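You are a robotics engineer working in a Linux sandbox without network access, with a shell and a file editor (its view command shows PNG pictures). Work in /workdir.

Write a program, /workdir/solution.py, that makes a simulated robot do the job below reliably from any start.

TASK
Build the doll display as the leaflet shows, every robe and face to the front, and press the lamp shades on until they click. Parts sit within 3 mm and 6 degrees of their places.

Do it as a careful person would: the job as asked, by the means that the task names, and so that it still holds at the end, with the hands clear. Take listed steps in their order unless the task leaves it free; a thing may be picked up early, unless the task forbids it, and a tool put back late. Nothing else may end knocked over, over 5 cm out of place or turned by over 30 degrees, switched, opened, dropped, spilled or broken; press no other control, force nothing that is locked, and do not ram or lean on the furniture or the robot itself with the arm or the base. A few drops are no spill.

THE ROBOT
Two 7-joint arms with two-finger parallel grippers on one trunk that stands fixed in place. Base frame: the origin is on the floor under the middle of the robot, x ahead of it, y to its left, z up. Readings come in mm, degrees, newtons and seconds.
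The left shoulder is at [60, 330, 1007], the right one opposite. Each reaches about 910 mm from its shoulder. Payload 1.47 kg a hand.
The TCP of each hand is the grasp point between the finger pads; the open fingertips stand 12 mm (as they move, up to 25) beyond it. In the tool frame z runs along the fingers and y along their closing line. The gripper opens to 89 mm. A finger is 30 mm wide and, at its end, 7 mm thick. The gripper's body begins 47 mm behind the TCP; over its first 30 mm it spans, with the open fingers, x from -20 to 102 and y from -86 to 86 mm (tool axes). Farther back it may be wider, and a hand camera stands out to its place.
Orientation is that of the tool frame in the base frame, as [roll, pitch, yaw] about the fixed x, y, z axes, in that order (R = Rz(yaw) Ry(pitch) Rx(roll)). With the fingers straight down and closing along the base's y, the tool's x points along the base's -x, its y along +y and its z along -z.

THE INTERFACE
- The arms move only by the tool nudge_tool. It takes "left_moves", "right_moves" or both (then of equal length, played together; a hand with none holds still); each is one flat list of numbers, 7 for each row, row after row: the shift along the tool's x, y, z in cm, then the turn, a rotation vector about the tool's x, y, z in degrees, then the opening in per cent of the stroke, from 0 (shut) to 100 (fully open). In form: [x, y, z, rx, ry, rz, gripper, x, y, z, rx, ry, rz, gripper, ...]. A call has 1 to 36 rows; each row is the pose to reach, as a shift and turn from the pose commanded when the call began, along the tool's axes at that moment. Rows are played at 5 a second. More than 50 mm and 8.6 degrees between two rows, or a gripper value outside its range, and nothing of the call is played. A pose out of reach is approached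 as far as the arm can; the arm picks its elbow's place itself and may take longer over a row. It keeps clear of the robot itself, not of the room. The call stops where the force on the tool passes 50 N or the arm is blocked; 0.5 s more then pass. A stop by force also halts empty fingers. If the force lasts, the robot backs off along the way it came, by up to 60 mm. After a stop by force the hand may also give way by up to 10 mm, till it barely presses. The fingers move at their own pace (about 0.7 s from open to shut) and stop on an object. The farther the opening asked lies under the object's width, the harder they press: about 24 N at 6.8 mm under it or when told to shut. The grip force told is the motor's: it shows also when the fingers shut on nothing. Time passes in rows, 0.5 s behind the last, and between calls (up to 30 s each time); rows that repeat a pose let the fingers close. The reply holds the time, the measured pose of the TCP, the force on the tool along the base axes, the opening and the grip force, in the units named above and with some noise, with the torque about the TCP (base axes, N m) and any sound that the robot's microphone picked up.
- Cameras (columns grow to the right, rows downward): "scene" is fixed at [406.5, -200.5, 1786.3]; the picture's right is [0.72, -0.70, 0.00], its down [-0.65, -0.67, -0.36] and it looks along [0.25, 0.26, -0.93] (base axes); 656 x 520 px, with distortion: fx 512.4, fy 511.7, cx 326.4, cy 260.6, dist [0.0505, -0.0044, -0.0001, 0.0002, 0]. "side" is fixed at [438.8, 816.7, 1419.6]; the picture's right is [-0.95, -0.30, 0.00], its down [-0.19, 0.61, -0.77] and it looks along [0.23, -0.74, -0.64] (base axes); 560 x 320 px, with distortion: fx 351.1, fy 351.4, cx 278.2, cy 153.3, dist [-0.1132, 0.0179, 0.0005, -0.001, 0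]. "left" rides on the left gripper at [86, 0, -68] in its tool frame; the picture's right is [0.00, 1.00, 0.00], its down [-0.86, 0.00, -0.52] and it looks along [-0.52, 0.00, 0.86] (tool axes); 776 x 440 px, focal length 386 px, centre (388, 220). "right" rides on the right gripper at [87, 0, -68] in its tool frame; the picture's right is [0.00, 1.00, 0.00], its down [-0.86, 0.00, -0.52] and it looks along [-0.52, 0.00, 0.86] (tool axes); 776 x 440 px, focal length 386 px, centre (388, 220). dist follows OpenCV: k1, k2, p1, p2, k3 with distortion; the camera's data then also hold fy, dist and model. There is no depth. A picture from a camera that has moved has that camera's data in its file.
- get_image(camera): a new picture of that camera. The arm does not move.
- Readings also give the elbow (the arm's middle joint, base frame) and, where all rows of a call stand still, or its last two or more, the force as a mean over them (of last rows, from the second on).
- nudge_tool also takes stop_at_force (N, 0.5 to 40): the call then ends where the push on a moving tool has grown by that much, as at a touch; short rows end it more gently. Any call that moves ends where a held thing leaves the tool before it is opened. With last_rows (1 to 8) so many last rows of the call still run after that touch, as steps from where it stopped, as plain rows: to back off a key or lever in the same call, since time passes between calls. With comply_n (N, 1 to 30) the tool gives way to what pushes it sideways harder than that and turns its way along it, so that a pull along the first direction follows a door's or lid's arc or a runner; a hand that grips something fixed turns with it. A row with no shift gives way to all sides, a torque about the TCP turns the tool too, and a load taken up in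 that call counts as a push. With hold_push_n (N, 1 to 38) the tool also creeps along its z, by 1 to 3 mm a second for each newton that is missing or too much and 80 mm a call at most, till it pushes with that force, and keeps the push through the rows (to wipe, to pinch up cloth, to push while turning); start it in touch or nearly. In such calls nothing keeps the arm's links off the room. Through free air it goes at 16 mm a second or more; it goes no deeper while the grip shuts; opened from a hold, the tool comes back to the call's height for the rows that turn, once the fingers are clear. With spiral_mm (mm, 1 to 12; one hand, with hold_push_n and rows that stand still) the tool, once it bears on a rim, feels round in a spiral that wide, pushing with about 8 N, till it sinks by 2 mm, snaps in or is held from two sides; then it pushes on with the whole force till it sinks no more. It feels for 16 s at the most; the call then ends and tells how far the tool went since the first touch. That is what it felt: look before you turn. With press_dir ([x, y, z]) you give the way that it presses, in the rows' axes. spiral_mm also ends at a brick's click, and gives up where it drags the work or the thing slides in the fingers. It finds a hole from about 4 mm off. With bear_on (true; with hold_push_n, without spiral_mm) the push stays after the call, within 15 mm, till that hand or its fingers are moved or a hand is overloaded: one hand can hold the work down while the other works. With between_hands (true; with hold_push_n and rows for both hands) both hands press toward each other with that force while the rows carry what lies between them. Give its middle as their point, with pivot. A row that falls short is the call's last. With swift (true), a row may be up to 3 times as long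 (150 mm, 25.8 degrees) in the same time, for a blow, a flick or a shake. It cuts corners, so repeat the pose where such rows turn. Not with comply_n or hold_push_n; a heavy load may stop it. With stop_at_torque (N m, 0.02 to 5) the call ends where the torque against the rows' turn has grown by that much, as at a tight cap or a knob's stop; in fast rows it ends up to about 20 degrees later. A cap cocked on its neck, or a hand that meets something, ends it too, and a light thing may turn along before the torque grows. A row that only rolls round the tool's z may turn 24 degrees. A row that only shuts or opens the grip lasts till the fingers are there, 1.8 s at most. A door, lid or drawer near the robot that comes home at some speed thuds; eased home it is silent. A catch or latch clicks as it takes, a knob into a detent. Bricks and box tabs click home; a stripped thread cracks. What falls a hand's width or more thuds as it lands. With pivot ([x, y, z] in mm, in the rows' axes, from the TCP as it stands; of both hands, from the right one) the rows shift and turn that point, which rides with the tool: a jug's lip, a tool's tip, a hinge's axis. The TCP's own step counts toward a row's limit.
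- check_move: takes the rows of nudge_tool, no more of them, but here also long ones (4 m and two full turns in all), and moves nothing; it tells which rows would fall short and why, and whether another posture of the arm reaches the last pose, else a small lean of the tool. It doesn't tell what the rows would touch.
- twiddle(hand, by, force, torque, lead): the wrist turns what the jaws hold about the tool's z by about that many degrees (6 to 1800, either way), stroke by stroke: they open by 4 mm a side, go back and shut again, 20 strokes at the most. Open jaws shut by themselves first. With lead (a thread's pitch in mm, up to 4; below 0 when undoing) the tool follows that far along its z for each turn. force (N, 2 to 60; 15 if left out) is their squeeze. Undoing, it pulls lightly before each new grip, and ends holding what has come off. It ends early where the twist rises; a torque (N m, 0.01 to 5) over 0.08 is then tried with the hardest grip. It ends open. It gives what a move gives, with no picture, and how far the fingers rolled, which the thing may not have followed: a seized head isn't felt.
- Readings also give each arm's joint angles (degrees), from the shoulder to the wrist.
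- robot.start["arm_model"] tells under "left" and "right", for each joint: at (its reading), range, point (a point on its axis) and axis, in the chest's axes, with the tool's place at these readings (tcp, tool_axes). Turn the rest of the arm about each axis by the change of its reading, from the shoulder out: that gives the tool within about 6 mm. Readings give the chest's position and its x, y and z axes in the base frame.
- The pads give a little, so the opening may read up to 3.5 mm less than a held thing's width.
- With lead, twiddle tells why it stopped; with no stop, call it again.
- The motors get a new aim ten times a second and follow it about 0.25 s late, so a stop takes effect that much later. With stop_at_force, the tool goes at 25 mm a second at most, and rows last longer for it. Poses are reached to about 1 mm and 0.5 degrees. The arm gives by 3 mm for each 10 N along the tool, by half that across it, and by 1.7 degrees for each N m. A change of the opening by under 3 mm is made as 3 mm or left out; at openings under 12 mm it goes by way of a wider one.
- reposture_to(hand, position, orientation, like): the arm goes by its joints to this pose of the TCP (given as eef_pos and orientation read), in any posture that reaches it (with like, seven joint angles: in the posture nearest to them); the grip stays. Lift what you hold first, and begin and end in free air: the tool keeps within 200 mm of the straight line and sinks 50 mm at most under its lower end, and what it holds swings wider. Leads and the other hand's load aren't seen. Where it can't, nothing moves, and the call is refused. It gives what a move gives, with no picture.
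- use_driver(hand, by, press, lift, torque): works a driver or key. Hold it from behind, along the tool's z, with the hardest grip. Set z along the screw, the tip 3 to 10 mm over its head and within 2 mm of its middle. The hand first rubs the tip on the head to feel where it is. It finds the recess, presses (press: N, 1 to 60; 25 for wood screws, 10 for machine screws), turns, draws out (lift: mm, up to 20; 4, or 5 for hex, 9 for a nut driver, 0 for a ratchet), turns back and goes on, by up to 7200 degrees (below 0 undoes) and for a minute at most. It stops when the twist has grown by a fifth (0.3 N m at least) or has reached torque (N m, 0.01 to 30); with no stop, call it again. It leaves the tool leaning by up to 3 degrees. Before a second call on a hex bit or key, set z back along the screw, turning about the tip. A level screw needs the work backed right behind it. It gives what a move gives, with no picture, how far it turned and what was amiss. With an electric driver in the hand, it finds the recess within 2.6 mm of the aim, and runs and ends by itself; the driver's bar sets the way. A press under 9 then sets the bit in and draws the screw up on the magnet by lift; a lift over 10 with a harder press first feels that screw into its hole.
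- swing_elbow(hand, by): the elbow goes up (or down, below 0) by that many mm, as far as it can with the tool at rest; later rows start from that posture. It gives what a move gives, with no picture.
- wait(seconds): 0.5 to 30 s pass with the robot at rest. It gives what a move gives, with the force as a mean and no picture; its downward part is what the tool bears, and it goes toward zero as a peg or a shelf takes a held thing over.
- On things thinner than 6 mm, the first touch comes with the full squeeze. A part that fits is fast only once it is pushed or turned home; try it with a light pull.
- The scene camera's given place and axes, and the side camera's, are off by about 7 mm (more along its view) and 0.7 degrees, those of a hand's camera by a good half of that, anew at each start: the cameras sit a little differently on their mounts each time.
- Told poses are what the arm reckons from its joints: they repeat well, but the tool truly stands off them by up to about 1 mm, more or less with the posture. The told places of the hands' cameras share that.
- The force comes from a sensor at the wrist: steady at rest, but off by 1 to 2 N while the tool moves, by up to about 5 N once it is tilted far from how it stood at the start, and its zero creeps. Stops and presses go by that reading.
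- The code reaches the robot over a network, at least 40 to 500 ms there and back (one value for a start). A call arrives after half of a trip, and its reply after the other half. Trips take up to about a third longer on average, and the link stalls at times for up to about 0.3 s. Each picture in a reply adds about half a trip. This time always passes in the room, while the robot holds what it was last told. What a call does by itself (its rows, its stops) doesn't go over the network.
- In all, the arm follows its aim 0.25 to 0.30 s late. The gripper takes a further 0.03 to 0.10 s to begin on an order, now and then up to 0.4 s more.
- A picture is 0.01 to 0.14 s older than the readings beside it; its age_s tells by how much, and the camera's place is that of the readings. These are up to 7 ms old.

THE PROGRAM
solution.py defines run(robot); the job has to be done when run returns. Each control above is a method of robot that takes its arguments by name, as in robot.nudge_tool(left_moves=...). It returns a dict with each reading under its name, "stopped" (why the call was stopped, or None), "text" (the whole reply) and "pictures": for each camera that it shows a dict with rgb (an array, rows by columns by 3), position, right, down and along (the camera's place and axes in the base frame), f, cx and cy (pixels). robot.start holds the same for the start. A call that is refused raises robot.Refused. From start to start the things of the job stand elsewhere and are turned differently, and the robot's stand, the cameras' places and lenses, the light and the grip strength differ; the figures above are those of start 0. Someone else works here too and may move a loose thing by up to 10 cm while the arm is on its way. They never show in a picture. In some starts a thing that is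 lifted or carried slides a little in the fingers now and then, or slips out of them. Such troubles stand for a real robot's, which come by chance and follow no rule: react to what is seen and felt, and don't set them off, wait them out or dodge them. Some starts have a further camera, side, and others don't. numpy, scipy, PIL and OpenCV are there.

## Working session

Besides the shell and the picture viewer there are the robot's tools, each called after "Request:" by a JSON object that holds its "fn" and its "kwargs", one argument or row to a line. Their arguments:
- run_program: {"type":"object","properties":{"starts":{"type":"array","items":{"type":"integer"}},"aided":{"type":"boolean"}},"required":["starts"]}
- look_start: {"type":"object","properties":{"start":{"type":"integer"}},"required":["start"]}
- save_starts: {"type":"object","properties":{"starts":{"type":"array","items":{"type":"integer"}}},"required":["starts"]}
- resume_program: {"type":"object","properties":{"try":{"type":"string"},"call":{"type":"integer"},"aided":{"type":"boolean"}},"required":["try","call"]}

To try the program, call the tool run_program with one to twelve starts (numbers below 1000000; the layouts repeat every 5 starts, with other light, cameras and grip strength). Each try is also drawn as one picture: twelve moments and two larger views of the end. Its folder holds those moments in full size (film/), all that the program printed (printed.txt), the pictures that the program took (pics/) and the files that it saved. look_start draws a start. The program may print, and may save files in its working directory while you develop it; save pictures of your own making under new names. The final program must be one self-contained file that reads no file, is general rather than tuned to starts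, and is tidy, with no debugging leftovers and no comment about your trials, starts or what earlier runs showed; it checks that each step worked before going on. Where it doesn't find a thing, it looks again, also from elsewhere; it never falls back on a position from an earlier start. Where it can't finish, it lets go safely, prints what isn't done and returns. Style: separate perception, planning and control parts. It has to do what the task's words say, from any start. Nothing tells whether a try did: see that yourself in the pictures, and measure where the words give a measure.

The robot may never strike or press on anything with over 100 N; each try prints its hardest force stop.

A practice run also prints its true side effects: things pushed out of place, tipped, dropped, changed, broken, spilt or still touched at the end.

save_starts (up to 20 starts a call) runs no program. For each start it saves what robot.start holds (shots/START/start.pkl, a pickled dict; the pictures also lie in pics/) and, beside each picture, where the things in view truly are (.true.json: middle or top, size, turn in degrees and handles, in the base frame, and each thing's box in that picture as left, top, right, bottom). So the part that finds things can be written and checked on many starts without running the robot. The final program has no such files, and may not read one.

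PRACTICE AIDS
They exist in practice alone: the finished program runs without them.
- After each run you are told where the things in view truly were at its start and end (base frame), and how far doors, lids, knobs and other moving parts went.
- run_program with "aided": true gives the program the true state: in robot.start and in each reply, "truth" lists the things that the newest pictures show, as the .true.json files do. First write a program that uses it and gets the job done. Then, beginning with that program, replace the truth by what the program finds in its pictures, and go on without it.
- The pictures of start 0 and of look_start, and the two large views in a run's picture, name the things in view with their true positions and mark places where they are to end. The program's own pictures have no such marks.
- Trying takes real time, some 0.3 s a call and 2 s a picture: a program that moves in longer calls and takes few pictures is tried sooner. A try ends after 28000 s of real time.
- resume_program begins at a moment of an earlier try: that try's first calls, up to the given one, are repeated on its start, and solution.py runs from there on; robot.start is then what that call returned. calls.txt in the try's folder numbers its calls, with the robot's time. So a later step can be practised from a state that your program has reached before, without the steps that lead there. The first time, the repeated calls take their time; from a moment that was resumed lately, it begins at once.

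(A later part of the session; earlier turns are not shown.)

```bash
cd /workdir; ls runs/052_start121; cat runs/052_start121/printed.txt; wc -l runs/052_start121/calls.txt; ls runs/052_start121/pics | tail -50; wc -l src/*.py; nproc; uptime
```

```text
calls.txt
film
film.png
pics
printed.txt
solution.py
right leaf: it didn't go in
right leaf: it didn't go in
right leaf: the right leaf isn't where it was
right leaf: the hand found no way
right leaf: the hand found no way
right leaf: the hand found no way
right leaf: the hand found no way
right leaf: the hand found no way
right leaf: the hand found no way
right leaf: the hand found no way
Not done: right leaf
Not done: left leaf
Not done: middle leaf
Not done: pink body
Not done: yellow body
Not done: green body
Not done: left bare head
Not done: middle bare head
Not done: right bare head
Not done: green tree
Not done: pink tree
1246 runs/052_start121/calls.txt
862_left.json
862_left.png
866_left.json
866_left.png
874_left.json
874_left.png
880_left.json
880_left.png
883_left.json
883_left.png
887_left.json
887_left.png
890_left.json
890_left.png
898_left.json
898_left.png
903_left.json
903_left.png
909_left.json
909_left.png
912_left.json
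912_left.png
916_left.json
916_left.png
937_right.json
937_right.png
941_right.json
941_right.png
945_right.json
945_right.png
949_right.json
949_right.png
952_right.json
952_right.png
957_right.json
957_right.png
958_left.json
958_left.png
964_left.json
964_left.png
968_left.json
968_left.png
973_left.json
973_left.png
979_left.json
979_left.png
982_left.json
982_left.png
986_left.json
986_left.png
    83 src/0_head.py
   147 src/1_solids.py
   267 src/2_kit.py
   467 src/3_fit.py
   281 src/4_scene.py
   371 src/5_plan.py
   501 src/6_control.py
  2117 total
2
 14:54:40 up 20:47,  0 users,  load average: 0.31, 0.18, 0.13
```

View /workdir/runs/052_start121/film.png

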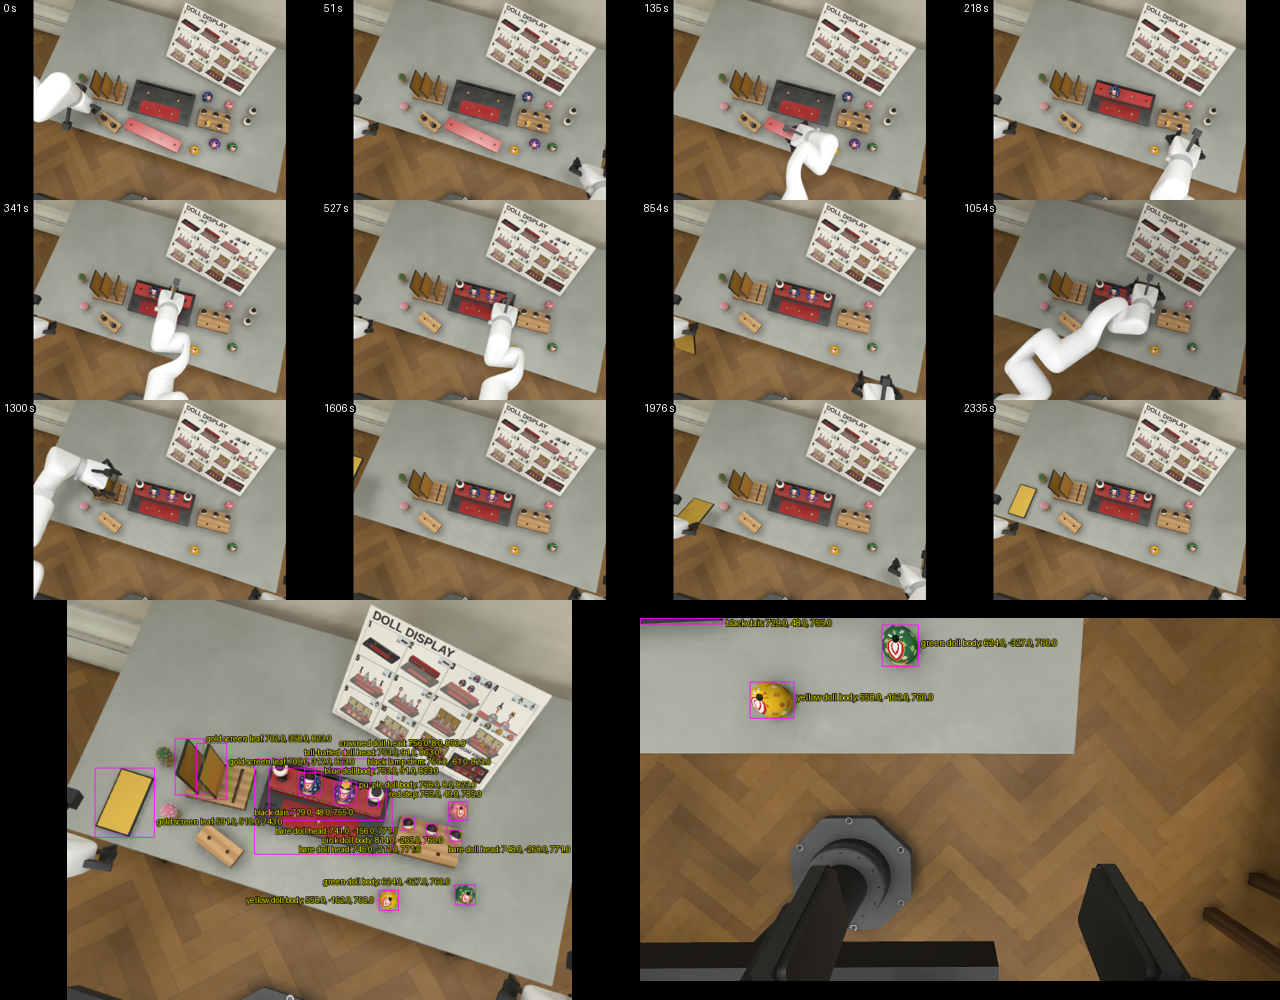

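```bash
cd /workdir; cat src/6_control.py
```

```text
# ------------------------------------------------------------------------------------------------ control

class Trouble(Exception):
    """Something isn't as planned; the step begins anew after a fresh look."""


def told_camera(picture):
    axes = np.c_[picture['right'], picture['down'], picture['along']]
    return Pose(picture['position'], Rotation.from_matrix(axes).as_matrix())


class Arm:
    """One arm with its gripper and its camera."""

    def __init__(self, robot, hand):
        self.robot, self.hand, self.side = robot, hand, 1 if hand == 'left' else -1
        self.chain, self.opening, self.jaws, self.snapped = Chain(robot.start, hand), OPEN, None, False
        self.note(robot.start)
        self.mount = self.pose.inverse() @ told_camera(robot.start['pictures'][hand])
        self.parking = Pose((450, 400 * self.side, 1080), leaning(0, 20))

    def note(self, reply, aim=None):
        """Takes in the readings. The joints move in steps, so the commanded pose is reckoned mainly from the aim."""
        self.pose = Pose(reply[f'{self.hand}_eef_pos'], rotation('xyz', *reply[f'{self.hand}_orientation']))
        self.width, self.force = reply[f'{self.hand}_width'], np.array(reply[f'{self.hand}_contact_force'])
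        self.joints = np.radians(reply[f'{self.hand}_joint angles'])
        self.snapped |= 'snap' in reply['text']
        reached = aim and not reply['stopped'] and aim.near(self.pose, 2.5, 1)
        self.commanded = aim.toward(self.pose, 0.3) if reached else self.pose
        return reply

    @property
    def gripping(self):
        """Whether the fingers stand as far apart as their load is wide."""
        return abs(self.width - self.jaws.shut) < 4

    def rows(self, poses):
        steps = [self.commanded.inverse() @ pose for pose in poses]
        rows = [[*step.p / 10, *Pose().turn_to(step), 100 * min(1, self.opening / OPEN)] for step in steps]
        return {f'{self.hand}_moves': np.ravel(rows).tolist()}

    def can_follow(self, poses):
        poses = poses[::-1][::1 + len(poses) // 30][::-1]
        try:
            return 'every row is in reach' in self.robot.check_move(**self.rows(poses))['text']
        except self.robot.Refused:
            return False

    def move(self, *goals, pace=30, rest=1, **options):
        """Goes straight from goal to goal, by pace mm a row at most; returns the last reply."""
        poses = [self.commanded]
        for goal in goals:
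            last = poses[-1]
            count = int(max(np.linalg.norm(goal.p - last.p) / pace, np.linalg.norm(last.turn_to(goal)) / 6)) + 1
            poses += [last.toward(goal, (k + 1) / count) for k in range(count)]
        poses = poses[1:] + poses[-1:] * rest
        for first in range(0, len(poses), 36):
            some = poses[first:first + 36]
            try:
                reply = self.note(self.robot.nudge_tool(**self.rows(some), **options), some[-1])
            except self.robot.Refused as refusal:
                raise Trouble(f'a move was refused: {refusal}') from refusal
            if reply['stopped']:
                break
        return reply

    def set_fingers(self, opening):
        self.opening = opening
        self.move(rest=3)

    def swing_to(self, goal, q):
        """Goes to a pose by the joints, into a posture like q; tells whether it could."""
        orientation = Rotation.from_matrix(goal.R).as_euler('xyz', degrees=True).tolist()
        try:
            self.note(self.robot.reposture_to(hand=self.hand, position=goal.p.tolist(), orientation=orientation,
                                              like=np.degrees(q).tolist()), goal)
        except self.robot.Refused:
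            return False
        return True

    def aimed(self, target, distance, heading, tilt):
        """The tool pose from which the camera looks at a point."""
        camera = Pose(R=leaning(heading, tilt)) @ self.mount
        return Pose(target - distance * camera.R[:, 2] - camera.p, leaning(heading, tilt))

    def look(self):
        return View(self.robot.get_image(camera=self.hand)['pictures'][self.hand], self.pose, self.mount, self.width)


class Builder:
    """Carries out the leaflet's steps and checks each of them."""
    # Where the left hand's camera looks to see its half of the table: x, y, distance, heading and tilt.
    STATIONS = [(590, 400, 400, 0, 31), (760, 380, 400, 10, 45), (620, 280, 390, -10, 52), (560, 150, 400, -15, 31),
                (720, 40, 360, -65, 35), (740, 100, 380, 5, 55)]
    SHIFTS = [(0, 0, 0, 0, 0), (30, 50, 0, 25, 0), (-20, -50, 0, -20, 0)]
    # The same for a look at the display, with a point in the dais's frame.
    CLOSE_UPS = [((0, 70, 60), 260, -25, 60), ((0, -10, 60), 260, 0, 62), ((0, -70, 60), 260, 10, 60),
                 ((50, 0, 120), 220, -10, 40)]
    # The left hand's headings and tilts for a close look from several sides, the most telling first.
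    SIDES = [(0, 60), (-75, 55), (0, 25), (60, 55), (-110, 45), (-40, 40), (30, 50), (0, 45), (-40, 65)]
    PROBES = np.r_[np.zeros((2, 3)), ring(1.2, 0, count=4)[:-1], ring(2.2, 0, count=6)[:-1]]

    def __init__(self, robot):
        self.arms, self.scene = [Arm(robot, hand) for hand in ('left', 'right')], Scene()
        self.planner = Planner(self.scene, self.arms)
        self.attempts, self.pushes, self.searches = Counter(), Counter(), 0

    # -- moving about

    def glide(self, arm, goal):
        """Takes the tool over the things to a pose, or to as near above it as is clear; tells whether it could."""
        if arm.pose.near(goal, 3, 2):
            return True
        route = next(filter(arm.can_follow, self.planner.routes(arm, goal)), None)
        stopped = route and arm.move(*route)['stopped']
        if stopped:
            raise Trouble(stopped)
        return bool(route)

    def swing(self, arm, goal, posture):
        """Rises clear of everything and goes by the joints to above a pose, ready to come down in a posture."""
        low = arm.pose.p[2] < CRUISE - 10
        if low and not any(self.glide(arm, perch) for perch in self.planner.perches(arm, arm.pose)):
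            return
        goal, posture = self.planner.approach(arm, goal, posture)
        for share in (0.5, 0.3, 0.3):
            if arm.swing_to(goal, posture):
                break
            between = arm.joints + share * (posture - arm.joints)
            arm.swing_to(self.planner.aloft(arm, arm.chain.forward(between)[0]), between)

    def park(self, arm):
        if not arm.pose.near(arm.parking, 20, 10):
            self.swing(arm, arm.parking, None)
            if np.linalg.norm(arm.pose.p - arm.parking.p) > 20:
                self.glide(arm, arm.parking)

    def travel(self, arm, goal, posture=None, below=0):
        """Like glide, from anywhere, with the other arm out of the way.

        It arrives in an agile posture, or one like the given, in which the forearm has room to go so much lower.
        """
        self.park(self.arms[1 - self.arms.index(arm)])
        chain, terrain = arm.chain, Terrain(self.scene.bodies())
        arrival, wanted = chain.follow(arm.joints, goal), chain.follow(posture, goal)
        if wanted is None:
            wanted = chain.solve(goal)
        suits = arrival is not None
        if suits and wanted is not None and np.abs(arrival - wanted).max() > 0.05:
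            alike = np.abs(arrival - wanted).max() < 0.25
            agile = posture is None and chain.agility(arrival) > 0.5 * chain.agility(wanted)
            suits = (alike or agile) and terrain.admits(goal(chain.bulk(arrival)) - below * UP)
        if not (suits and self.glide(arm, goal)):
            self.swing(arm, goal, wanted)
            if not self.glide(arm, goal):
                raise Trouble('the hand found no way')

    # -- looking round

    def visit(self, arm, stations):
        """Pictures from those of the tool poses that the hand can get to."""
        arm.opening, views = OPEN, []
        for station in stations:
            with suppress(Trouble):
                self.travel(arm, station, arm.chain.solve(station))
                arm.move()
                views.append(arm.look())
        return views

    def tour(self, arm):
        """Pictures of a hand's half of the table; each new search takes them from somewhere else."""
        stations = np.add(self.STATIONS, self.SHIFTS[self.searches % 3]) * (1, arm.side, 1, arm.side, 1)
        return self.visit(arm, [arm.aimed(np.array([x, y, TABLE]), *way) for x, y, *way in stations])

    def circle(self, point):
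        """Close pictures of the spot under a point from several sides, by the free hand that gets to most of them."""
        def stations(arm):
            poses = [arm.aimed(np.r_[point[:2], TABLE + 25], 250, heading * arm.side, tilt)
                     for heading, tilt in self.SIDES]
            return [pose for pose in poses if arm.chain.solve(pose) is not None][:4]

        arms = [arm for arm in self.arms if not self.scene.held_by(arm)]
        arm = max(arms, key=lambda arm: len(stations(arm)) + arm.side * point[1] / 500)
        return self.visit(arm, stations(arm))

    def calibrate(self, arm):
        """Finds out how the camera sits on the hand, by the fingers and the dais; returns the pictures taken for it."""
        dais = self.scene.dais
        for _ in self.SHIFTS:
            views = self.tour(arm)
            hand_view = fingers_view(views)
            arm.mount, views = hand_view.camera, [view.remounted(hand_view.camera) for view in views]
            if self.scene.find(dais, views, Scene.ROUGH):
                fit = MountFit(hand_view, dais.shape, dais.pose, self.scene.best_views(dais.shape, dais.pose, views, 6))
                if fit.score > Scene.SURE:
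                    arm.mount = fit.mount
                    break
            self.searches += 1
        return [view.remounted(arm.mount) for view in views]

    def inspect(self):
        """Looks the display over. What bears something and has no front can't have shifted by itself."""
        arm, dais = self.arms[0], self.scene.dais
        views = self.visit(arm, [arm.aimed(dais.pose(point), *way) for point, *way in self.CLOSE_UPS])
        parts = [part for part in self.scene.parts if part.kind.symmetry == 1 or len(self.scene.stack(part)) == 1]
        for thing in [dais] + parts:
            if not self.scene.confirm(thing, views) and not self.scene.find(thing, views):
                thing.seated = False

    # -- handling

    def sight(self, thing, views, **slack):
        if not self.scene.track(thing, views, **slack):
            self.scene.respin(thing, views)
            if not self.scene.track(thing, views, **slack):
                thing.miss()
                raise Trouble(f"the {thing.name} isn't where it was")
        thing.missed = None

    def check_hold(self, arm, thing):
        if not arm.gripping:
            thing.miss()
            raise Trouble("it isn't in the fingers")

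    def plan(self, thing, back=False):
        if back:
            return Transfer(thing.base, None, thing.base.jaws, thing.pose, thing.local.inverse(), *thing.origin)
        transfer = self.planner.transfer(thing)
        if transfer is None:
            raise Trouble('no grip suits it')
        return transfer

    def hover(self, thing):
        """Brings a hand over a thing, ready to take it, and looks at it from there; returns the transfer."""
        transfer = self.plan(thing)
        for _ in range(3):
            arm, before = transfer.arm, thing.pose
            goal = before @ transfer.grip
            arm.jaws, arm.opening, below = transfer.jaws, transfer.jaws.open, thing.top + 35 - goal.p[2]
            self.travel(arm, goal.shifted(below * UP), transfer.posture, below)
            views = [arm.look()]
            self.scene.respin(thing, views)
            self.sight(thing, views)
            if before.near(thing.pose, 4, 8):
                return transfer
            transfer = self.plan(thing)
        raise Trouble("it can't be made out")

    def grip(self, thing, transfer):
        """Brings the open fingers down round a thing, centres them on it and shuts them."""
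        arm, goal = transfer.arm, transfer.taking(thing.pose)
        arm.move(goal.shifted((thing.top + 28 - goal.p[2]) * UP))
        arm.move(goal, pace=5, stop_at_force=3)
        if arm.pose.p[2] > goal.p[2] + 2.5:
            raise Trouble('the fingers met something')
        self.sight(thing, [arm.look()], reach=1.5, rise=0.3)
        arm.move(transfer.taking(thing.pose), rest=3)
        arm.snapped, unloaded = False, arm.force[2]
        arm.set_fingers(0)
        self.check_hold(arm, thing)
        return unloaded

    def pick(self, thing, transfer):
        """Grips a thing, rights it so that it doesn't bind, and lifts it. The weight tells if its base comes along."""
        arm, unloaded = transfer.arm, self.grip(thing, transfer)
        base, pose = thing.base, thing.pose
        lean = (pose.tilt < 10) * np.degrees(np.cross(UP, pose.R[:, 2]))
        righted = arm.commanded.turned(-lean, pose(thing.kind.entry / 2 * UP))
        thing.origin = base, thing.local
        thing.put(pose, arm)
        reply = arm.move(righted, righted.shifted((thing.kind.entry + 8) * UP), pace=4, rest=3, stop_at_force=15)
        self.check_hold(arm, thing)
        weight = sum(part.kind.weight for part in self.scene.stack(thing))
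        if base and (reply['stopped'] or unloaded - arm.force[2] > weight + 0.7):
            arm.move(righted, pace=2, stop_at_force=5)
            arm.set_fingers(arm.jaws.open)
            thing.put(pose, base)
            raise Trouble("it didn't come free")
        thing.clicked = False

    def sight_held(self, arm, thing):
        view = arm.look()
        self.check_hold(arm, thing)
        if not self.scene.track_held(thing, view):
            self.scene.respin(thing, [view])
            if not self.scene.track_held(thing, view):
                raise Trouble("it can't be made out in the fingers")
        view.riders += self.scene.load(thing, thing.pose)
        return view

    def aim(self, arm, thing, back):
        """Brings a held thing over its place, and looks at both on the way in; returns the transfer."""
        transfer, views = self.plan(thing, back), []
        for _ in range(5):
            below = thing.kind.entry - transfer.sink + 6
            goal = (transfer.target @ transfer.grip).shifted(below * UP)
            self.travel(arm, goal if views else goal.shifted(40 * np.cross(goal.R[:, 1], UP)), below=below)
            if views:
                arm.move(goal, pace=5, stop_at_force=3)
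            views.append(self.sight_held(arm, thing))
            if transfer.base and self.scene.in_sight(transfer.base, views):
                self.sight(transfer.base, views)
            transfer = self.plan(thing, back)
            anew = (transfer.target @ transfer.grip).shifted((thing.kind.entry - transfer.sink + 6) * UP)
            distance = np.linalg.norm(anew.p - goal.p) + np.linalg.norm(goal.turn_to(anew))
            if distance > 40:
                views = []
            elif distance < 6 and len(views) > 1:
                return transfer
        raise Trouble("it can't be lined up with its place")

    def place(self, thing, back=False):
        """Carries a held thing to its place, or back, and sets it down. On meeting a rim it tries again close by."""
        arm = thing.base
        self.sight_held(arm, thing)
        for offset in self.PROBES:
            transfer = self.aim(arm, thing, back)
            if self.insert(arm, thing, (transfer.target @ transfer.grip).shifted(offset), transfer):
                break
        else:
            raise Trouble("it didn't go in")
        self.check_hold(arm, thing)
        thing.put(Pose.upright(thing.home.p, thing.pose.yaw) if transfer.sink > 1 else thing.pose, transfer.base)
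        self.release(arm, thing)

    def insert(self, arm, thing, goal, transfer):
        """Lowers a held thing till it bears or may sink; tells whether it entered its seat, and rises again if not.

        One that goes much deeper than its seat has come down beside it.
        """
        entry = thing.kind.entry - transfer.sink
        arm.move(Pose((*goal.p[:2], arm.commanded.p[2]), goal.R), goal.shifted((entry + 4) * UP), pace=3)
        arm.move(goal.shifted(-12 * UP) if transfer.sink < 1 else goal, pace=1.2, stop_at_force=6)
        height = arm.pose.p[2] - goal.p[2]
        if height < max(2, entry - min(4, thing.kind.entry / 2)) and (height > -5 or transfer.base is None):
            return True
        arm.move(arm.pose.shifted((8 + max(0, entry - height)) * UP), pace=4)
        return False

    def click(self, arm, shade):
        """Pushes a gripped shade down ever harder till it snaps; a little backward, as the tool yields forward."""
        start = arm.commanded
        way = start.R.T @ (0.12 * np.cross(start.R[:, 1], UP) - UP)
        for force in (16, 20, 24, 28):
            if not arm.snapped:
                arm.move(rest=10, hold_push_n=force, press_dir=unit(way).tolist())
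        shade.clicked |= arm.snapped
        arm.move(start.shifted(-1.5 * arm.snapped * UP), pace=3)

    def release(self, arm, thing):
        if thing.kind is SHADE and thing.entered:
            self.click(arm, thing)
        self.withdraw(arm, thing)

    def withdraw(self, arm, thing):
        """Opens the fingers, rises and looks how a thing stands."""
        arm.set_fingers(arm.jaws.open)
        arm.move(Pose((*arm.commanded.p[:2], thing.top + 35), arm.commanded.R), pace=10)
        self.check_stand(thing, [arm.look()])

    def check_stand(self, thing, views):
        """Measures whether a thing leans. A leaf's foot is bound to its slot; its neighbours may have been brushed."""
        if thing.kind is not LEAF or thing.base is None:
            return self.sight(thing, views, lean=3)
        self.sight(thing, views, reach=0.5, rise=0.05)
        for other in self.scene.parts:
            if other.kind is LEAF and other.entered and 0 < np.linalg.norm(other.pose.p - thing.pose.p) < 100:
                self.scene.track(other, views, reach=0.2, rise=0.05)

    def touch_up(self, thing):
        """With shut fingers, pushes a tipped leaf's top back over its foot, or presses a part that sticks home.

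        Each further push from the same side goes a little farther.
        """
        upper = max(self.scene.stack(thing), key=lambda part: part.top)
        crest, aimed = upper.shape.height * UP, upper.home(upper.shape.height * UP)
        arm, posture, touch = self.planner.touch(aimed)
        arm.jaws, arm.opening = upper.kind.jaws, upper.kind.jaws.open
        self.travel(arm, touch.shifted(30 * UP), posture, 30)
        self.check_stand(thing, [arm.look()])
        if thing.done and thing.pose.tilt < UPRIGHT / 2:
            return
        arm.set_fingers(0)
        if thing.kind is LEAF and thing.seated:
            overhang = (thing.pose(crest) - thing.home(crest)) * (1, 1, 0)
            side, over_foot = (thing, overhang[0] > 0), touch.shifted(thing.home(crest) - aimed - 4 * UP)
            start = over_foot.shifted(overhang + 12 * unit(overhang))
            end = over_foot.shifted(max(3, 7.5 - 1.5 * self.pushes[side]) * unit(overhang))
            self.pushes[side] += 1
            arm.move(start.shifted(30 * UP), start, pace=5, stop_at_force=4)
            arm.move(end, pace=0.8, rest=3, stop_at_force=4)
        else:
            touch = touch.shifted(upper.pose(crest) - aimed)
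            arm.move(touch.shifted(25 * UP), touch.shifted(-(thing.kind.entry + 6) * UP), pace=1.5, stop_at_force=4)
        arm.move(arm.commanded.shifted(30 * UP), pace=5)
        thing.put(Pose.upright(thing.home.p, thing.pose.yaw), thing.base)
        self.withdraw(arm, thing)

    def put_back(self, thing):
        """Returns a held thing to where it was taken from; by feel alone if it can't be done by sight."""
        with suppress(Trouble):
            self.place(thing, back=True)
        if thing.held:
            arm, transfer = thing.base, self.plan(thing, back=True)
            goal = transfer.target @ transfer.grip
            self.travel(arm, goal.shifted(30 * UP))
            arm.move(goal.shifted(-15 * UP), pace=1.5, stop_at_force=5)
            thing.put(thing.pose, transfer.base)
            self.withdraw(arm, thing)

    # -- the job

    def next_part(self):
        """The first part that isn't done. One that is in its seat and just doesn't get any better is passed over."""
        undone = [thing for thing in self.scene.parts if not thing.done]
        return next((thing for thing in undone if not thing.entered or self.attempts[thing] < 12), None)

    def advance(self, thing):
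        """Does what a part needs next."""
        for other in self.scene.parts:
            if other.held and other is not thing:
                self.put_back(other)
        for needed in thing, thing.support:
            if not needed.known:
                raise Trouble(f"the {needed.name} wasn't seen")
        if thing.held:
            return self.place(thing) if self.attempts[thing] % 3 else self.put_back(thing)
        if thing.entered and thing.kind is not SHADE and (not thing.seated or thing.pose.tilt > UPRIGHT):
            return self.touch_up(thing)
        transfer = self.hover(thing)
        if thing.done:
            return
        if thing.entered and thing.kind is SHADE:
            self.grip(thing, transfer)
            return self.release(transfer.arm, thing)
        self.pick(thing, transfer)
        self.place(thing)

    def recover(self, thing):
        """Takes the hands clear and looks at everything anew. Unless the thing slipped, it gets another grip."""
        for arm in self.arms:
            held = self.scene.held_by(arm)
            if held and not arm.gripping:
                held.miss()
            if not self.scene.held_by(arm):
                arm.set_fingers(min(OPEN, arm.width + 8) if arm.opening == 0 else arm.opening)
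                arm.move(arm.commanded.shifted(np.clip(TABLE + 130 - arm.pose.p[2], 0, 60) * UP), pace=5,
                         stop_at_force=8)
        if thing.known:
            self.planner.shun()
        self.survey([view for arm in self.arms if not self.scene.held_by(arm) for view in self.tour(arm)])
        self.searches += 1

    def survey(self, views):
        """Brings the scene up to date, with close looks at where things were missed and at those that lie about."""
        missed = {thing: thing.missed for thing in self.scene.parts if thing.missed is not None}
        views = views + [view for point in missed.values() for view in self.circle(point)]
        self.scene.update(views)
        for thing in self.scene.parts:
            fallen = thing.known and thing.base is None and not thing.seated
            if fallen and np.linalg.norm(thing.middle - missed.get(thing, 0)) > 60:
                self.scene.find(thing, views + self.circle(thing.middle))

    def begin(self):
        self.survey([view for arm in self.arms for view in self.calibrate(arm)])

    def assemble(self):
        """Works through the leaflet; tells whether it got to the end."""
        while thing := self.next_part():
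            if self.attempts[thing] >= 16:
                return False
            self.attempts[thing] += 1
            try:
                self.advance(thing)
            except Trouble as trouble:
                print(f'{thing.name}: {trouble}')
                with suppress(Trouble):
                    self.recover(thing)
        return True

    def build(self):
        self.begin()
        for _ in range(2):
            if self.assemble():
                self.inspect()
            if not self.next_part():
                break
        self.assemble()
        for thing in self.scene.parts:
            if thing.held:
                with suppress(Trouble):
                    self.put_back(thing)
            if not thing.done:
                print(f'Not done: {thing.name}')
        for arm in self.arms:
            with suppress(Trouble):
                self.park(arm)


def run(robot):
    Builder(robot).build()
```

```bash
cd /workdir; cat src/5_plan.py; head -5 runs/052_start121/calls.txt | cut -c1-300
```

```text
# ------------------------------------------------------------------------------------------------ planning

CRUISE = TABLE + 250  # a hand at this height is clear of all things


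class Chain:
    """Kinematics of one arm, from the model that the robot tells."""
    REACH = 644
    EASE = np.array([0.15, 0.15, 0.7, 0.0, 1.0, 0.1, 0.25])
    SEED = np.radians([0, 20, 0, 110, 0, 30, 0])
    # The wrist and the forearm as balls, whose centres lie so far along the sixth and the fifth joint's axes.
    BALLS = np.array([(-15, 0), (25, 0), (62, 0), (65, 45), (68, 90), (58, 130), (35, 170), (12, 205), (0, 240)])

    def __init__(self, start, hand):
        model = start['arm_model'][hand]
        chest, axes = np.array(start['chest position']), np.array(start['chest axes']).T
        self.at = np.radians(model['at'])
        self.points = np.array(model['point']) @ axes.T + chest
        self.axes = unit(np.array(model['axis']) @ axes.T)
        self.tool = Pose(axes @ np.array(model['tcp']) + chest,
                         Rotation.from_matrix(axes @ np.array(model['tool_axes']).T).as_matrix())
        self.low, self.high = np.radians(model['range']).T
        self.low[3] = np.radians(28)
        self.cross = [np.cross(np.eye(3), axis) for axis in self.axes]

    def forward(self, q):
        """The tool's pose, and each joint's point and axis, at joint angles q (radians)."""
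        R, t, points, axes = np.eye(3), np.zeros(3), [], []
        for point, axis, cross, angle in zip(self.points, self.axes, self.cross, q - self.at):
            points.append(R @ point + t)
            axes.append(R @ axis)
            turn = np.eye(3) + np.sin(angle) * cross + (1 - np.cos(angle)) * cross @ cross
            R, t = R @ turn, R @ (point - turn @ point) + t
        return Pose(t, R) @ self.tool, np.array(points), np.array(axes)

    def bulk(self, q):
        """Points on the wrist and the forearm, in the tool frame."""
        tool, points, axes = self.forward(q)
        centres = points[5] + self.BALLS @ [axes[5], axes[4] * np.sign(axes[4] @ (points[3] - points[5]))]
        return tool.inverse()(centres[:, None] + 45 * FACINGS).reshape(-1, 3)

    def linearise(self, q, goal):
        """By how much the tool misses a goal (a degree counts as 5 mm), and how the joints move it."""
        tool, points, axes = self.forward(q)
        miss = np.r_[goal.p - tool.p, 5 * tool.turn_to(goal)]
        return miss, np.r_[np.cross(axes, tool.p - points).T, np.degrees(5) * axes.T]

    def agility(self, q):
        """How readily the tool moves in its most sluggish direction, in mm for a radian."""
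        return np.linalg.svd(self.linearise(q, self.tool)[1], compute_uv=False)[-1]

    def strain(self, q):
        """Residuals that grow with an awkward posture, and their slopes."""
        margin = np.radians([25, 20, 25, 14, 25, 20, 25])
        over = np.maximum(q - self.high + margin, 0) + np.minimum(q - self.low - margin, 0)
        return np.r_[self.EASE * q, 6 * over], np.r_[np.diag(self.EASE), np.diag(6. * (over != 0))]

    def stretch(self, p, R):
        """The least distance from the shoulder to the wrist that tool poses allow."""
        x, y, z = np.einsum('...ji,...j->i...', R, self.points[0] - p)
        return np.hypot(np.hypot(x, y) - 76, z + 247)

    def solve(self, goal):
        """The least awkward posture for a tool pose, or None."""
        if self.stretch(goal.p, goal.R) > self.REACH:
            return None
        q = self.SEED
        for _ in range(50):
            miss, slopes = self.linearise(q, goal)
            strain, bend = self.strain(q)
            damping = (0.3 + 2 * np.linalg.norm(miss)) * np.eye(7)
            step = np.linalg.solve(slopes.T @ slopes + bend.T @ bend + damping, slopes.T @ miss - bend.T @ strain)
            size = np.abs(step).max()
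            q = np.clip(q + step * min(1, 0.25 / size), self.low, self.high)
            if size < 2e-3:
                break
        return q if np.linalg.norm(miss) < 1 else None

    def follow(self, q, goal):
        """The posture in which the arm arrives when rows lead its tool straight to a goal; None if it doesn't."""
        if q is None:
            return None
        start = self.forward(q)[0]
        steps = int(np.linalg.norm(self.linearise(q, goal)[0]) / 20) + 2
        for share in np.minimum(np.arange(1, steps + 3) / steps, 1):
            miss, slopes = self.linearise(q, start.toward(goal, share))
            q = q + slopes.T @ np.linalg.solve(slopes @ slopes.T + 4 * np.eye(6), miss)
            if np.any(q < self.low) or np.any(q > self.high - 0.1):
                return None
        return q if np.linalg.norm(miss) < 1 else None


def grips_for(kind, bites, tilts):
    """The tool's poses in a thing's frame, at spin zero."""
    return [Pose((-near, 0, height), leaning(0, tilt))
            @ Pose((corner * (inset - 15), 0, inset + 1 - fingertip(kind.jaws.shut)))
            for height, near, corner, inset in bites for tilt in tilts]


def pinches(shape, pose):
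    """Tool poses at which the pads meet a shape from opposite sides in any way, each with its width and a cost.

    The shape's two sides are mapped in cells of 2 mm. Pads that are a little off must meet much the same width.
    """
    def covered(sides, half, lag):
        reached = np.maximum.accumulate(maximum_filter1d(sides, 2 * half + 1, axis=-2), axis=-1)
        return reached[..., ::2, lag:lag + sides.shape[-1] - 2]

    skin = pose(np.concatenate([points for solid in shape.solids
                                for points in (solid.points, solid.surface(shape.radius / 20)[0])]))
    for R in leaning(*np.mgrid[-180:180:10, 0:61:20].reshape(2, -1)):
        local, middle = skin @ R, pose(shape.centre) @ R
        corner = local.min(0) - (14, 0, 0)
        x, _, z = ((local - corner) // 2).astype(int).T
        sides = np.full((2, x.max() + 8, z.max() + 4), -9999.)
        np.maximum.at(sides, ([[0], [1]], x, z), np.outer((1, -1), local[:, 1]))
        inner, outer = covered(sides, 6, 0), covered(sides, 8, 2)
        chord = covered(maximum_filter(sides[0], 5) + sides[1], 6, 0)
        doubt = outer.sum(0) - np.minimum(inner.sum(0), chord)
        for i, k in np.argwhere((doubt < 2.5) & (np.minimum(inner.sum(0), chord) > 7) & (chord < OPEN - 7)):
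            width = inner[:, i, k].sum()
            at = np.array([corner[0] + 4 * i + 1, inner[0, i, k] - width / 2, corner[2] + 2 * k + 5 - fingertip(width)])
            if R[2] @ at + fingertip(width) * R[2, 2] - 13 * abs(R[2, 0]) > TABLE:
                yield Pose(R @ at, R), width, doubt[i, k] + width / 30 + abs(at[0] - middle[0]) / 12


def pointing(point, R):
    """The tool's pose at which the lower corner of the shut fingers lies at a point."""
    tips = hand_cloud(0, False)
    return Pose(point - R @ (tips[np.argmin(tips @ R[2])] * (1, 0, 1)), R)


@dataclass
class Transfer:
    """How a thing is gripped (the tool's pose in the thing's frame), where it is let go, and how far it then sinks."""
    arm: object
    posture: np.ndarray
    jaws: Jaws
    start: Pose
    grip: Pose
    base: object
    local: Pose
    sink: float = 0

    @property
    def target(self):
        return located(self.base, self.local)

    def taking(self, pose):
        """The tool's pose for the grip when the thing is a little off its start. The hand doesn't roll with it."""
        hub, planned = self.grip(12 * UP) * UP, self.start @ self.grip
        return planned.turned(self.start.turn_to(pose) * UP, self.start(hub)).shifted(pose(hub) - self.start(hub))


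class Planner:
    """Chooses grips, resting places and ways through the air."""
    ROOM_MERIT = np.array([-np.inf, 0, 3, 5, 6, 6.5])

    def __init__(self, scene, arms):
        self.scene, self.arms = scene, arms
        self.latest = None  # the tool's pose that the last plan leads to first
        self.shunned = []   # such poses that didn't work out

    def rate(self, kind, jaws, pose, grips, terrain, spins=SPINS):
        """How well each arm could hold a thing at a pose, by arm, spin and grip."""
        spins = pose.R @ rotation('xyz', 0, 0, np.arange(spins) * 360 / spins)
        R = spins[:, None] @ np.array([grip.R for grip in grips])
        p = pose.p + np.array([grip.p for grip in grips]) @ spins.transpose(0, 2, 1)
        stretch = np.array([arm.chain.stretch(p, R) for arm in self.arms])
        tilt, heading = np.degrees(np.arcsin(R[..., 2, 0].clip(-1, 1))), np.arctan2(R[..., 0, 1], -R[..., 1, 1])
        merit = -np.maximum(stretch - 590, 0) / 15 - np.maximum(stretch - Chain.REACH + 5, 0)
        merit -= np.abs(tilt - kind.tilt) / 8 + heading ** 2 / 2 + 40 * R[..., 2, 1] ** 2
        merit[(stretch > Chain.REACH) | (np.abs(R[..., 2, 1]) > 0.45) | (R[..., 2, 2] > 0.1) | (tilt < -47)] = -np.inf
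        for tool in self.shunned:
            merit -= 4 * ((np.linalg.norm(p - tool.p, axis=-1) < 20) & (np.sum(R * tool.R, axis=(-2, -1)) > 2.9))
        usable = np.isfinite(merit).any(0)
        cloud = np.r_[hand_cloud(jaws.open), hand_cloud(jaws.shut, False)]
        if usable.any():
            clouds = cloud @ R[usable].transpose(0, 2, 1).astype(np.float32) + p[usable, None].astype(np.float32)
            merit[:, usable] += self.ROOM_MERIT[terrain.room(clouds)]
        return merit

    def posture(self, chain, start, end, terrain, load=np.zeros((0, 3))):
        """A cost, and the posture at one tool pose from which the arm gets on best to another; or (inf, None)."""
        def clear(*postures):
            return all(q is not None and terrain.admits(pose(chain.bulk(q))) for q, pose in zip(postures, (start, end)))

        def overhead(pose, cloud, back=0):
            """How much reach is missing when the hand is clear above a pose, and above the last of its way there."""
            lift = terrain.lift(pose(cloud) + back * np.cross(pose.R[:, 1], UP))
            return chain.stretch(pose.p + lift * UP, pose.R) - chain.REACH

        first, last, hand = chain.solve(start), chain.solve(end), hand_cloud(OPEN)
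        if max(overhead(start, hand), overhead(end, hand)) > 3 or not clear(first, last):
            return np.inf, None
        taut = max(0, overhead(end, np.r_[hand, load], 40) + 14) / 3
        options = [(6, first)]
        for pair in (first, chain.follow(first, end)), (chain.follow(last, start), last):
            if clear(*pair):
                options.append((max(0, 65 - min(map(chain.agility, pair))) / 8, pair[0]))
        cost, posture = min(options, key=lambda option: option[0])
        return cost + taut, posture

    def free_spots(self, thing, R, terrain):
        """Poses for a thing, turned by R, at places on the table with room round them; the handiest first."""
        start, shape = thing.source, thing.shape
        points, normals, _ = shape.spots
        footprint = np.r_[points, points + 25 * normals] @ R.T * (1, 1, 0) + 12.5 * UP
        middle, foot = R @ shape.centre * (1, 1, 0), (shape.points @ R[2]).min() * UP
        spots = [np.array([x, y, TABLE]) for x in range(560, 760, 30) for y in range(-420, 520, 30)]
        spots = [spot for spot in spots if terrain.lift(spot - middle + footprint) < 0]
        spots.sort(key=lambda spot: np.hypot(2 * (spot[0] - 580), spot[1] - (thing.home.p[1] + start.p[1]) / 2))
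        return [Pose(spot - middle - foot, R) for spot in spots]

    def destinations(self, thing, terrain):
        """Groups of places for a thing, as (base, pose, cost of each turn about its axis), the better groups first.

        Where the fingers have no room at its home, it may be let go part of the way in; a leaf between two others
        then leans forward. Failing that, it goes to where it can be gripped anew: upright or, at last, lying so
        that it can be stood up.
        """
        turns, kind, home = np.abs(wrap(np.arange(SPINS), SPINS)), thing.kind, thing.home
        right = np.where(np.arange(SPINS) % (SPINS // kind.symmetry) == 0, 0, np.inf)
        groups = [[(thing.support, home, right)]]
        if kind is LEAF:
            groups += [[(thing.support, home @ Pose((0.3, 0, 8), rotation('xyz', 0, -lean, 0)), right + lean / 2)
                        for lean in (5, 6, 7)]]
        else:
            groups += [[(thing.support, home.shifted(height * UP), right + 2 * height)
                        for height in (2, kind.entry / 2)]]
        yield from groups
        places = [] if kind.keyed else [(thing.support, home, 0.5 * turns)]
        if thing.holder:
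            for hole in self.scene.free_holes(thing):
                yaw, costs = (hole.yaw, right) if kind.keyed else (home.yaw, 0.5 * turns)
                places.append((thing.holder, Pose.upright(hole.p, yaw), costs))
        else:
            places += [(None, spot, 0.5 * turns) for spot in self.free_spots(thing, home.R, terrain)[:9:3]]
        yield places
        grips, (every, first, _) = grips_for(kind, kind.flanks, [-45, -40, -35, *range(50, 95, 5)]), kind.sides

        def merit(pose):
            return self.rate(kind, kind.jaws, pose, grips, terrain)[:, first::every].max(1)

        onward = np.max([merit(pose) for _, pose, _ in sum(groups, places)], axis=0)
        for lean in kind.repose, thing.source.tilt:
            spots = [spot for heading in range(0, 360, 60)
                     for spot in self.free_spots(thing, rotation('ZY', heading, lean), terrain)[:24:6]]
            costs = [-np.max(merit(spot) + onward) for spot in spots]
            yield [(None, spots[k], np.full(SPINS, costs[k])) for k in np.argsort(costs)[:8]]

    def holds(self, thing, terrain):
        """Sets of grips for a thing, the usual ones first: jaws, grips, and merits by arm, spin and grip."""
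        kind, pose, first_spin = thing.kind, thing.pose, np.where(np.arange(SPINS) == 0, 0, -np.inf)[:, None]
        if thing.held:
            merit = np.array([first_spin - (0 if arm is thing.base else np.inf) for arm in self.arms])
            yield thing.base.jaws, [thing.local.inverse()], merit
            return
        bites, tilts = kind.bites, [tilt for tilt in range(-45, 70, 5) if tilt != kind.blind]
        if pose.tilt >= 30:
            bites, tilts = kind.flanks, range(-180, 180, 5)
        grips, (every, first, cost) = grips_for(kind, bites, tilts), kind.sides
        merit = self.rate(kind, kind.jaws, pose, grips, terrain) - 2.5 * np.repeat(np.arange(len(bites)), len(tilts))
        merit[:, np.arange(SPINS) % every != first] -= cost
        usable = np.flatnonzero(np.isfinite(merit).any((0, 1)))
        yield kind.jaws, [grips[k] for k in usable], merit[..., usable]
        itself, groups, sets = Terrain([(thing.shape, pose)]), defaultdict(list), []
        for tool, width, cost in pinches(thing.shape, pose) if thing.base is None and kind.weight < 1 else ():
            groups[Jaws(2 * round(width / 2), 2 * round(width / 2) + 7)].append((pose.inverse() @ tool, cost))
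        for jaws, group in groups.items():
            grips, costs = zip(*group)
            merit = self.rate(kind, jaws, pose, grips, terrain, 1) - costs
            best = [k for k in np.argsort(-merit.max((0, 1)))[:60]
                    if itself.room((pose @ grips[k])(hand_cloud(jaws.open)))][:12]
            sets.append((jaws, [grips[k] for k in best], merit[..., best] + first_spin))
        yield from sorted(sets, key=lambda entry: -entry[2].max(initial=-np.inf))[:4]

    def transfer(self, thing):
        """The best way to bring a thing home or, where that can't be done in one go, nearer to it; or None."""
        terrain = Terrain(self.scene.bodies(thing, bearing=False))
        options = (self.match(thing, *hold, places, terrain)
                   for hold in self.holds(thing, terrain) if np.isfinite(hold[2]).any()
                   for places in self.destinations(thing, terrain) if places)
        found = next(filter(None, options), None)
        self.latest = found and (found.target if thing.held else found.start) @ found.grip
        return found

    def shun(self):
        """Makes later plans keep off the tool's pose that the last one led to."""
        self.shunned += [self.latest] if self.latest else []
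        self.latest = None

    def match(self, thing, jaws, grips, take, places, terrain):
        """The best transfer by one of the grips to one of the places, or None."""
        gives = [self.rate(thing.kind, jaws, pose, grips, terrain) for _, pose, _ in places]
        merit = np.array([[take + np.roll(give, -turn, axis=1) - cost for turn, cost in enumerate(costs)]
                          for give, (_, _, costs) in zip(gives, places)])
        best, found = -np.inf, None
        for index in np.argsort(-merit, axis=None)[:40]:
            if merit.flat[index] <= best:
                break
            place, turn, arm, spin, grip = np.unravel_index(index, merit.shape)
            (base, pose, _), arm = places[place], self.arms[arm]
            grip = Pose.upright((0, 0, 0), spin * 360 / SPINS) @ grips[grip]
            target = pose @ Pose.upright((0, 0, 0), turn * 360 / SPINS)
            start, load = (target if thing.held else thing.pose) @ grip, grip.inverse()(thing.shape.points)
            cost, posture = self.posture(arm.chain, start, target @ grip, terrain, load)
            if merit.flat[index] - cost > best:
                best, sink = merit.flat[index] - cost, target.p[2] - thing.home.p[2] if base is thing.support else 0
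                local = base.pose.inverse() @ target if base else target
                found = Transfer(arm, posture, jaws, thing.pose, grip, base, local, sink)
        return found

    def touch(self, point):
        """An arm, its posture and the tool's pose at which the shut fingers touch a point of the display."""
        terrain, tool = Terrain(self.scene.bodies()), pointing(point, leaning(self.scene.dais.pose.yaw, 45))
        options = [(arm, *self.posture(arm.chain, tool.shifted(30 * UP), tool, terrain)) for arm in self.arms]
        arm, _, posture = min(options, key=lambda option: option[1] + np.linalg.norm(option[0].pose.p - point) / 100)
        return arm, posture, tool

    def routes(self, arm, goal):
        """Ways over the things to a tool pose, or to as near above it as is clear; low and short ways first."""
        held = self.scene.held_by(arm)
        terrain, cloud = Terrain(self.scene.bodies()), hand_cloud(round(arm.width))
        if held:
            cloud = np.concatenate([cloud] + [pose(points) for shape, pose in self.scene.load(held, held.local)
                                              for points in (shape.points[::3], shape.spots[0])])
        start, arrival, routes = arm.pose, arm.chain.follow(arm.joints, goal), []
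        clouds = [np.r_[cloud, arm.chain.bulk(q)]
                  for q in np.linspace(arm.joints, arm.joints if arrival is None else arrival, 9)]
        detours = [(x, y) for x in (580, 650) for y in range(-250, 450, 130)] if held else []
        for via in [(start.p[:2] + goal.p[:2]) / 2] + detours:
            corners = np.array([start.p[:2], via, goal.p[:2]])
            along = np.r_[0, np.cumsum(np.linalg.norm(np.diff(corners, axis=0), axis=1) + 1e-3)]
            shares = np.linspace(0, 1, 2 + int(max(along[-1] / 22, np.linalg.norm(start.turn_to(goal)) / 5)))
            poses = [start.toward(goal, share) for share in shares]
            for pose, share in zip(poses, shares):
                pose.p[:2] = [np.interp(share * along[-1], along, coordinate) for coordinate in corners.T]
            z = maximum_filter1d([pose.p[2] + terrain.lift(pose(clouds[round(8 * share)]))
                                  for pose, share in zip(poses, shares)], 3)
            z[0], z[-1] = max(z[0], start.p[2]), max(z[-1], goal.p[2])
            z = np.maximum(np.minimum(np.maximum.accumulate(z), np.maximum.accumulate(z[::-1])[::-1]),
                           np.linspace(z[0], z[-1], len(z)))
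            route = [Pose((*pose.p[:2], height), pose.R) for pose, height in zip(poses, z)]
            routes.append((z.mean() + 0.15 * along[-1], route))
        return [route for _, route in sorted(routes, key=lambda entry: entry[0])[:3]]

    def aloft(self, arm, pose, spare=15):
        """A tool pose over the given one that is clear of everything and leaves some of the reach to spare."""
        held = self.scene.held_by(arm)
        pose = Pose((*pose.p[:2], max(pose.p[2], CRUISE + (held.shape.height if held else 0))), pose.R)
        for _ in range(30):
            if arm.chain.stretch(pose.p, pose.R) > Chain.REACH - spare:
                pose = pose.shifted(10 * unit((arm.chain.points[0] - pose.p) * (1, 1, 0)))
        return pose

    def perches(self, arm, pose):
        """Such poses to choose from. Leaning the hand more as it rises keeps the wrist from straightening."""
        return [self.aloft(arm, pose.turned(lean * pose.R[:, 1], pose.p), spare)
                for lean, spare in ((0, 15), (20, 15), (0, 80), (0, 160))]

    def approach(self, arm, goal, posture):
        """A pose aloft and a posture there, from which the arm comes down to a goal in a posture like the given."""
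        chain, perches = arm.chain, self.perches(arm, goal)
        for perch in perches:
            there = chain.follow(posture, perch)
            back = chain.follow(there, goal)
            if back is not None and np.abs(back - posture).max() < 0.25:
                return perch, there
        there = chain.solve(perches[0])
        return perches[0], chain.SEED if there is None else there
1 3.9 s reposture_to
2 7.7 s reposture_to
3 8.9 s nudge_tool
4 9.4 s get_image
5 10.2 s check_move
```

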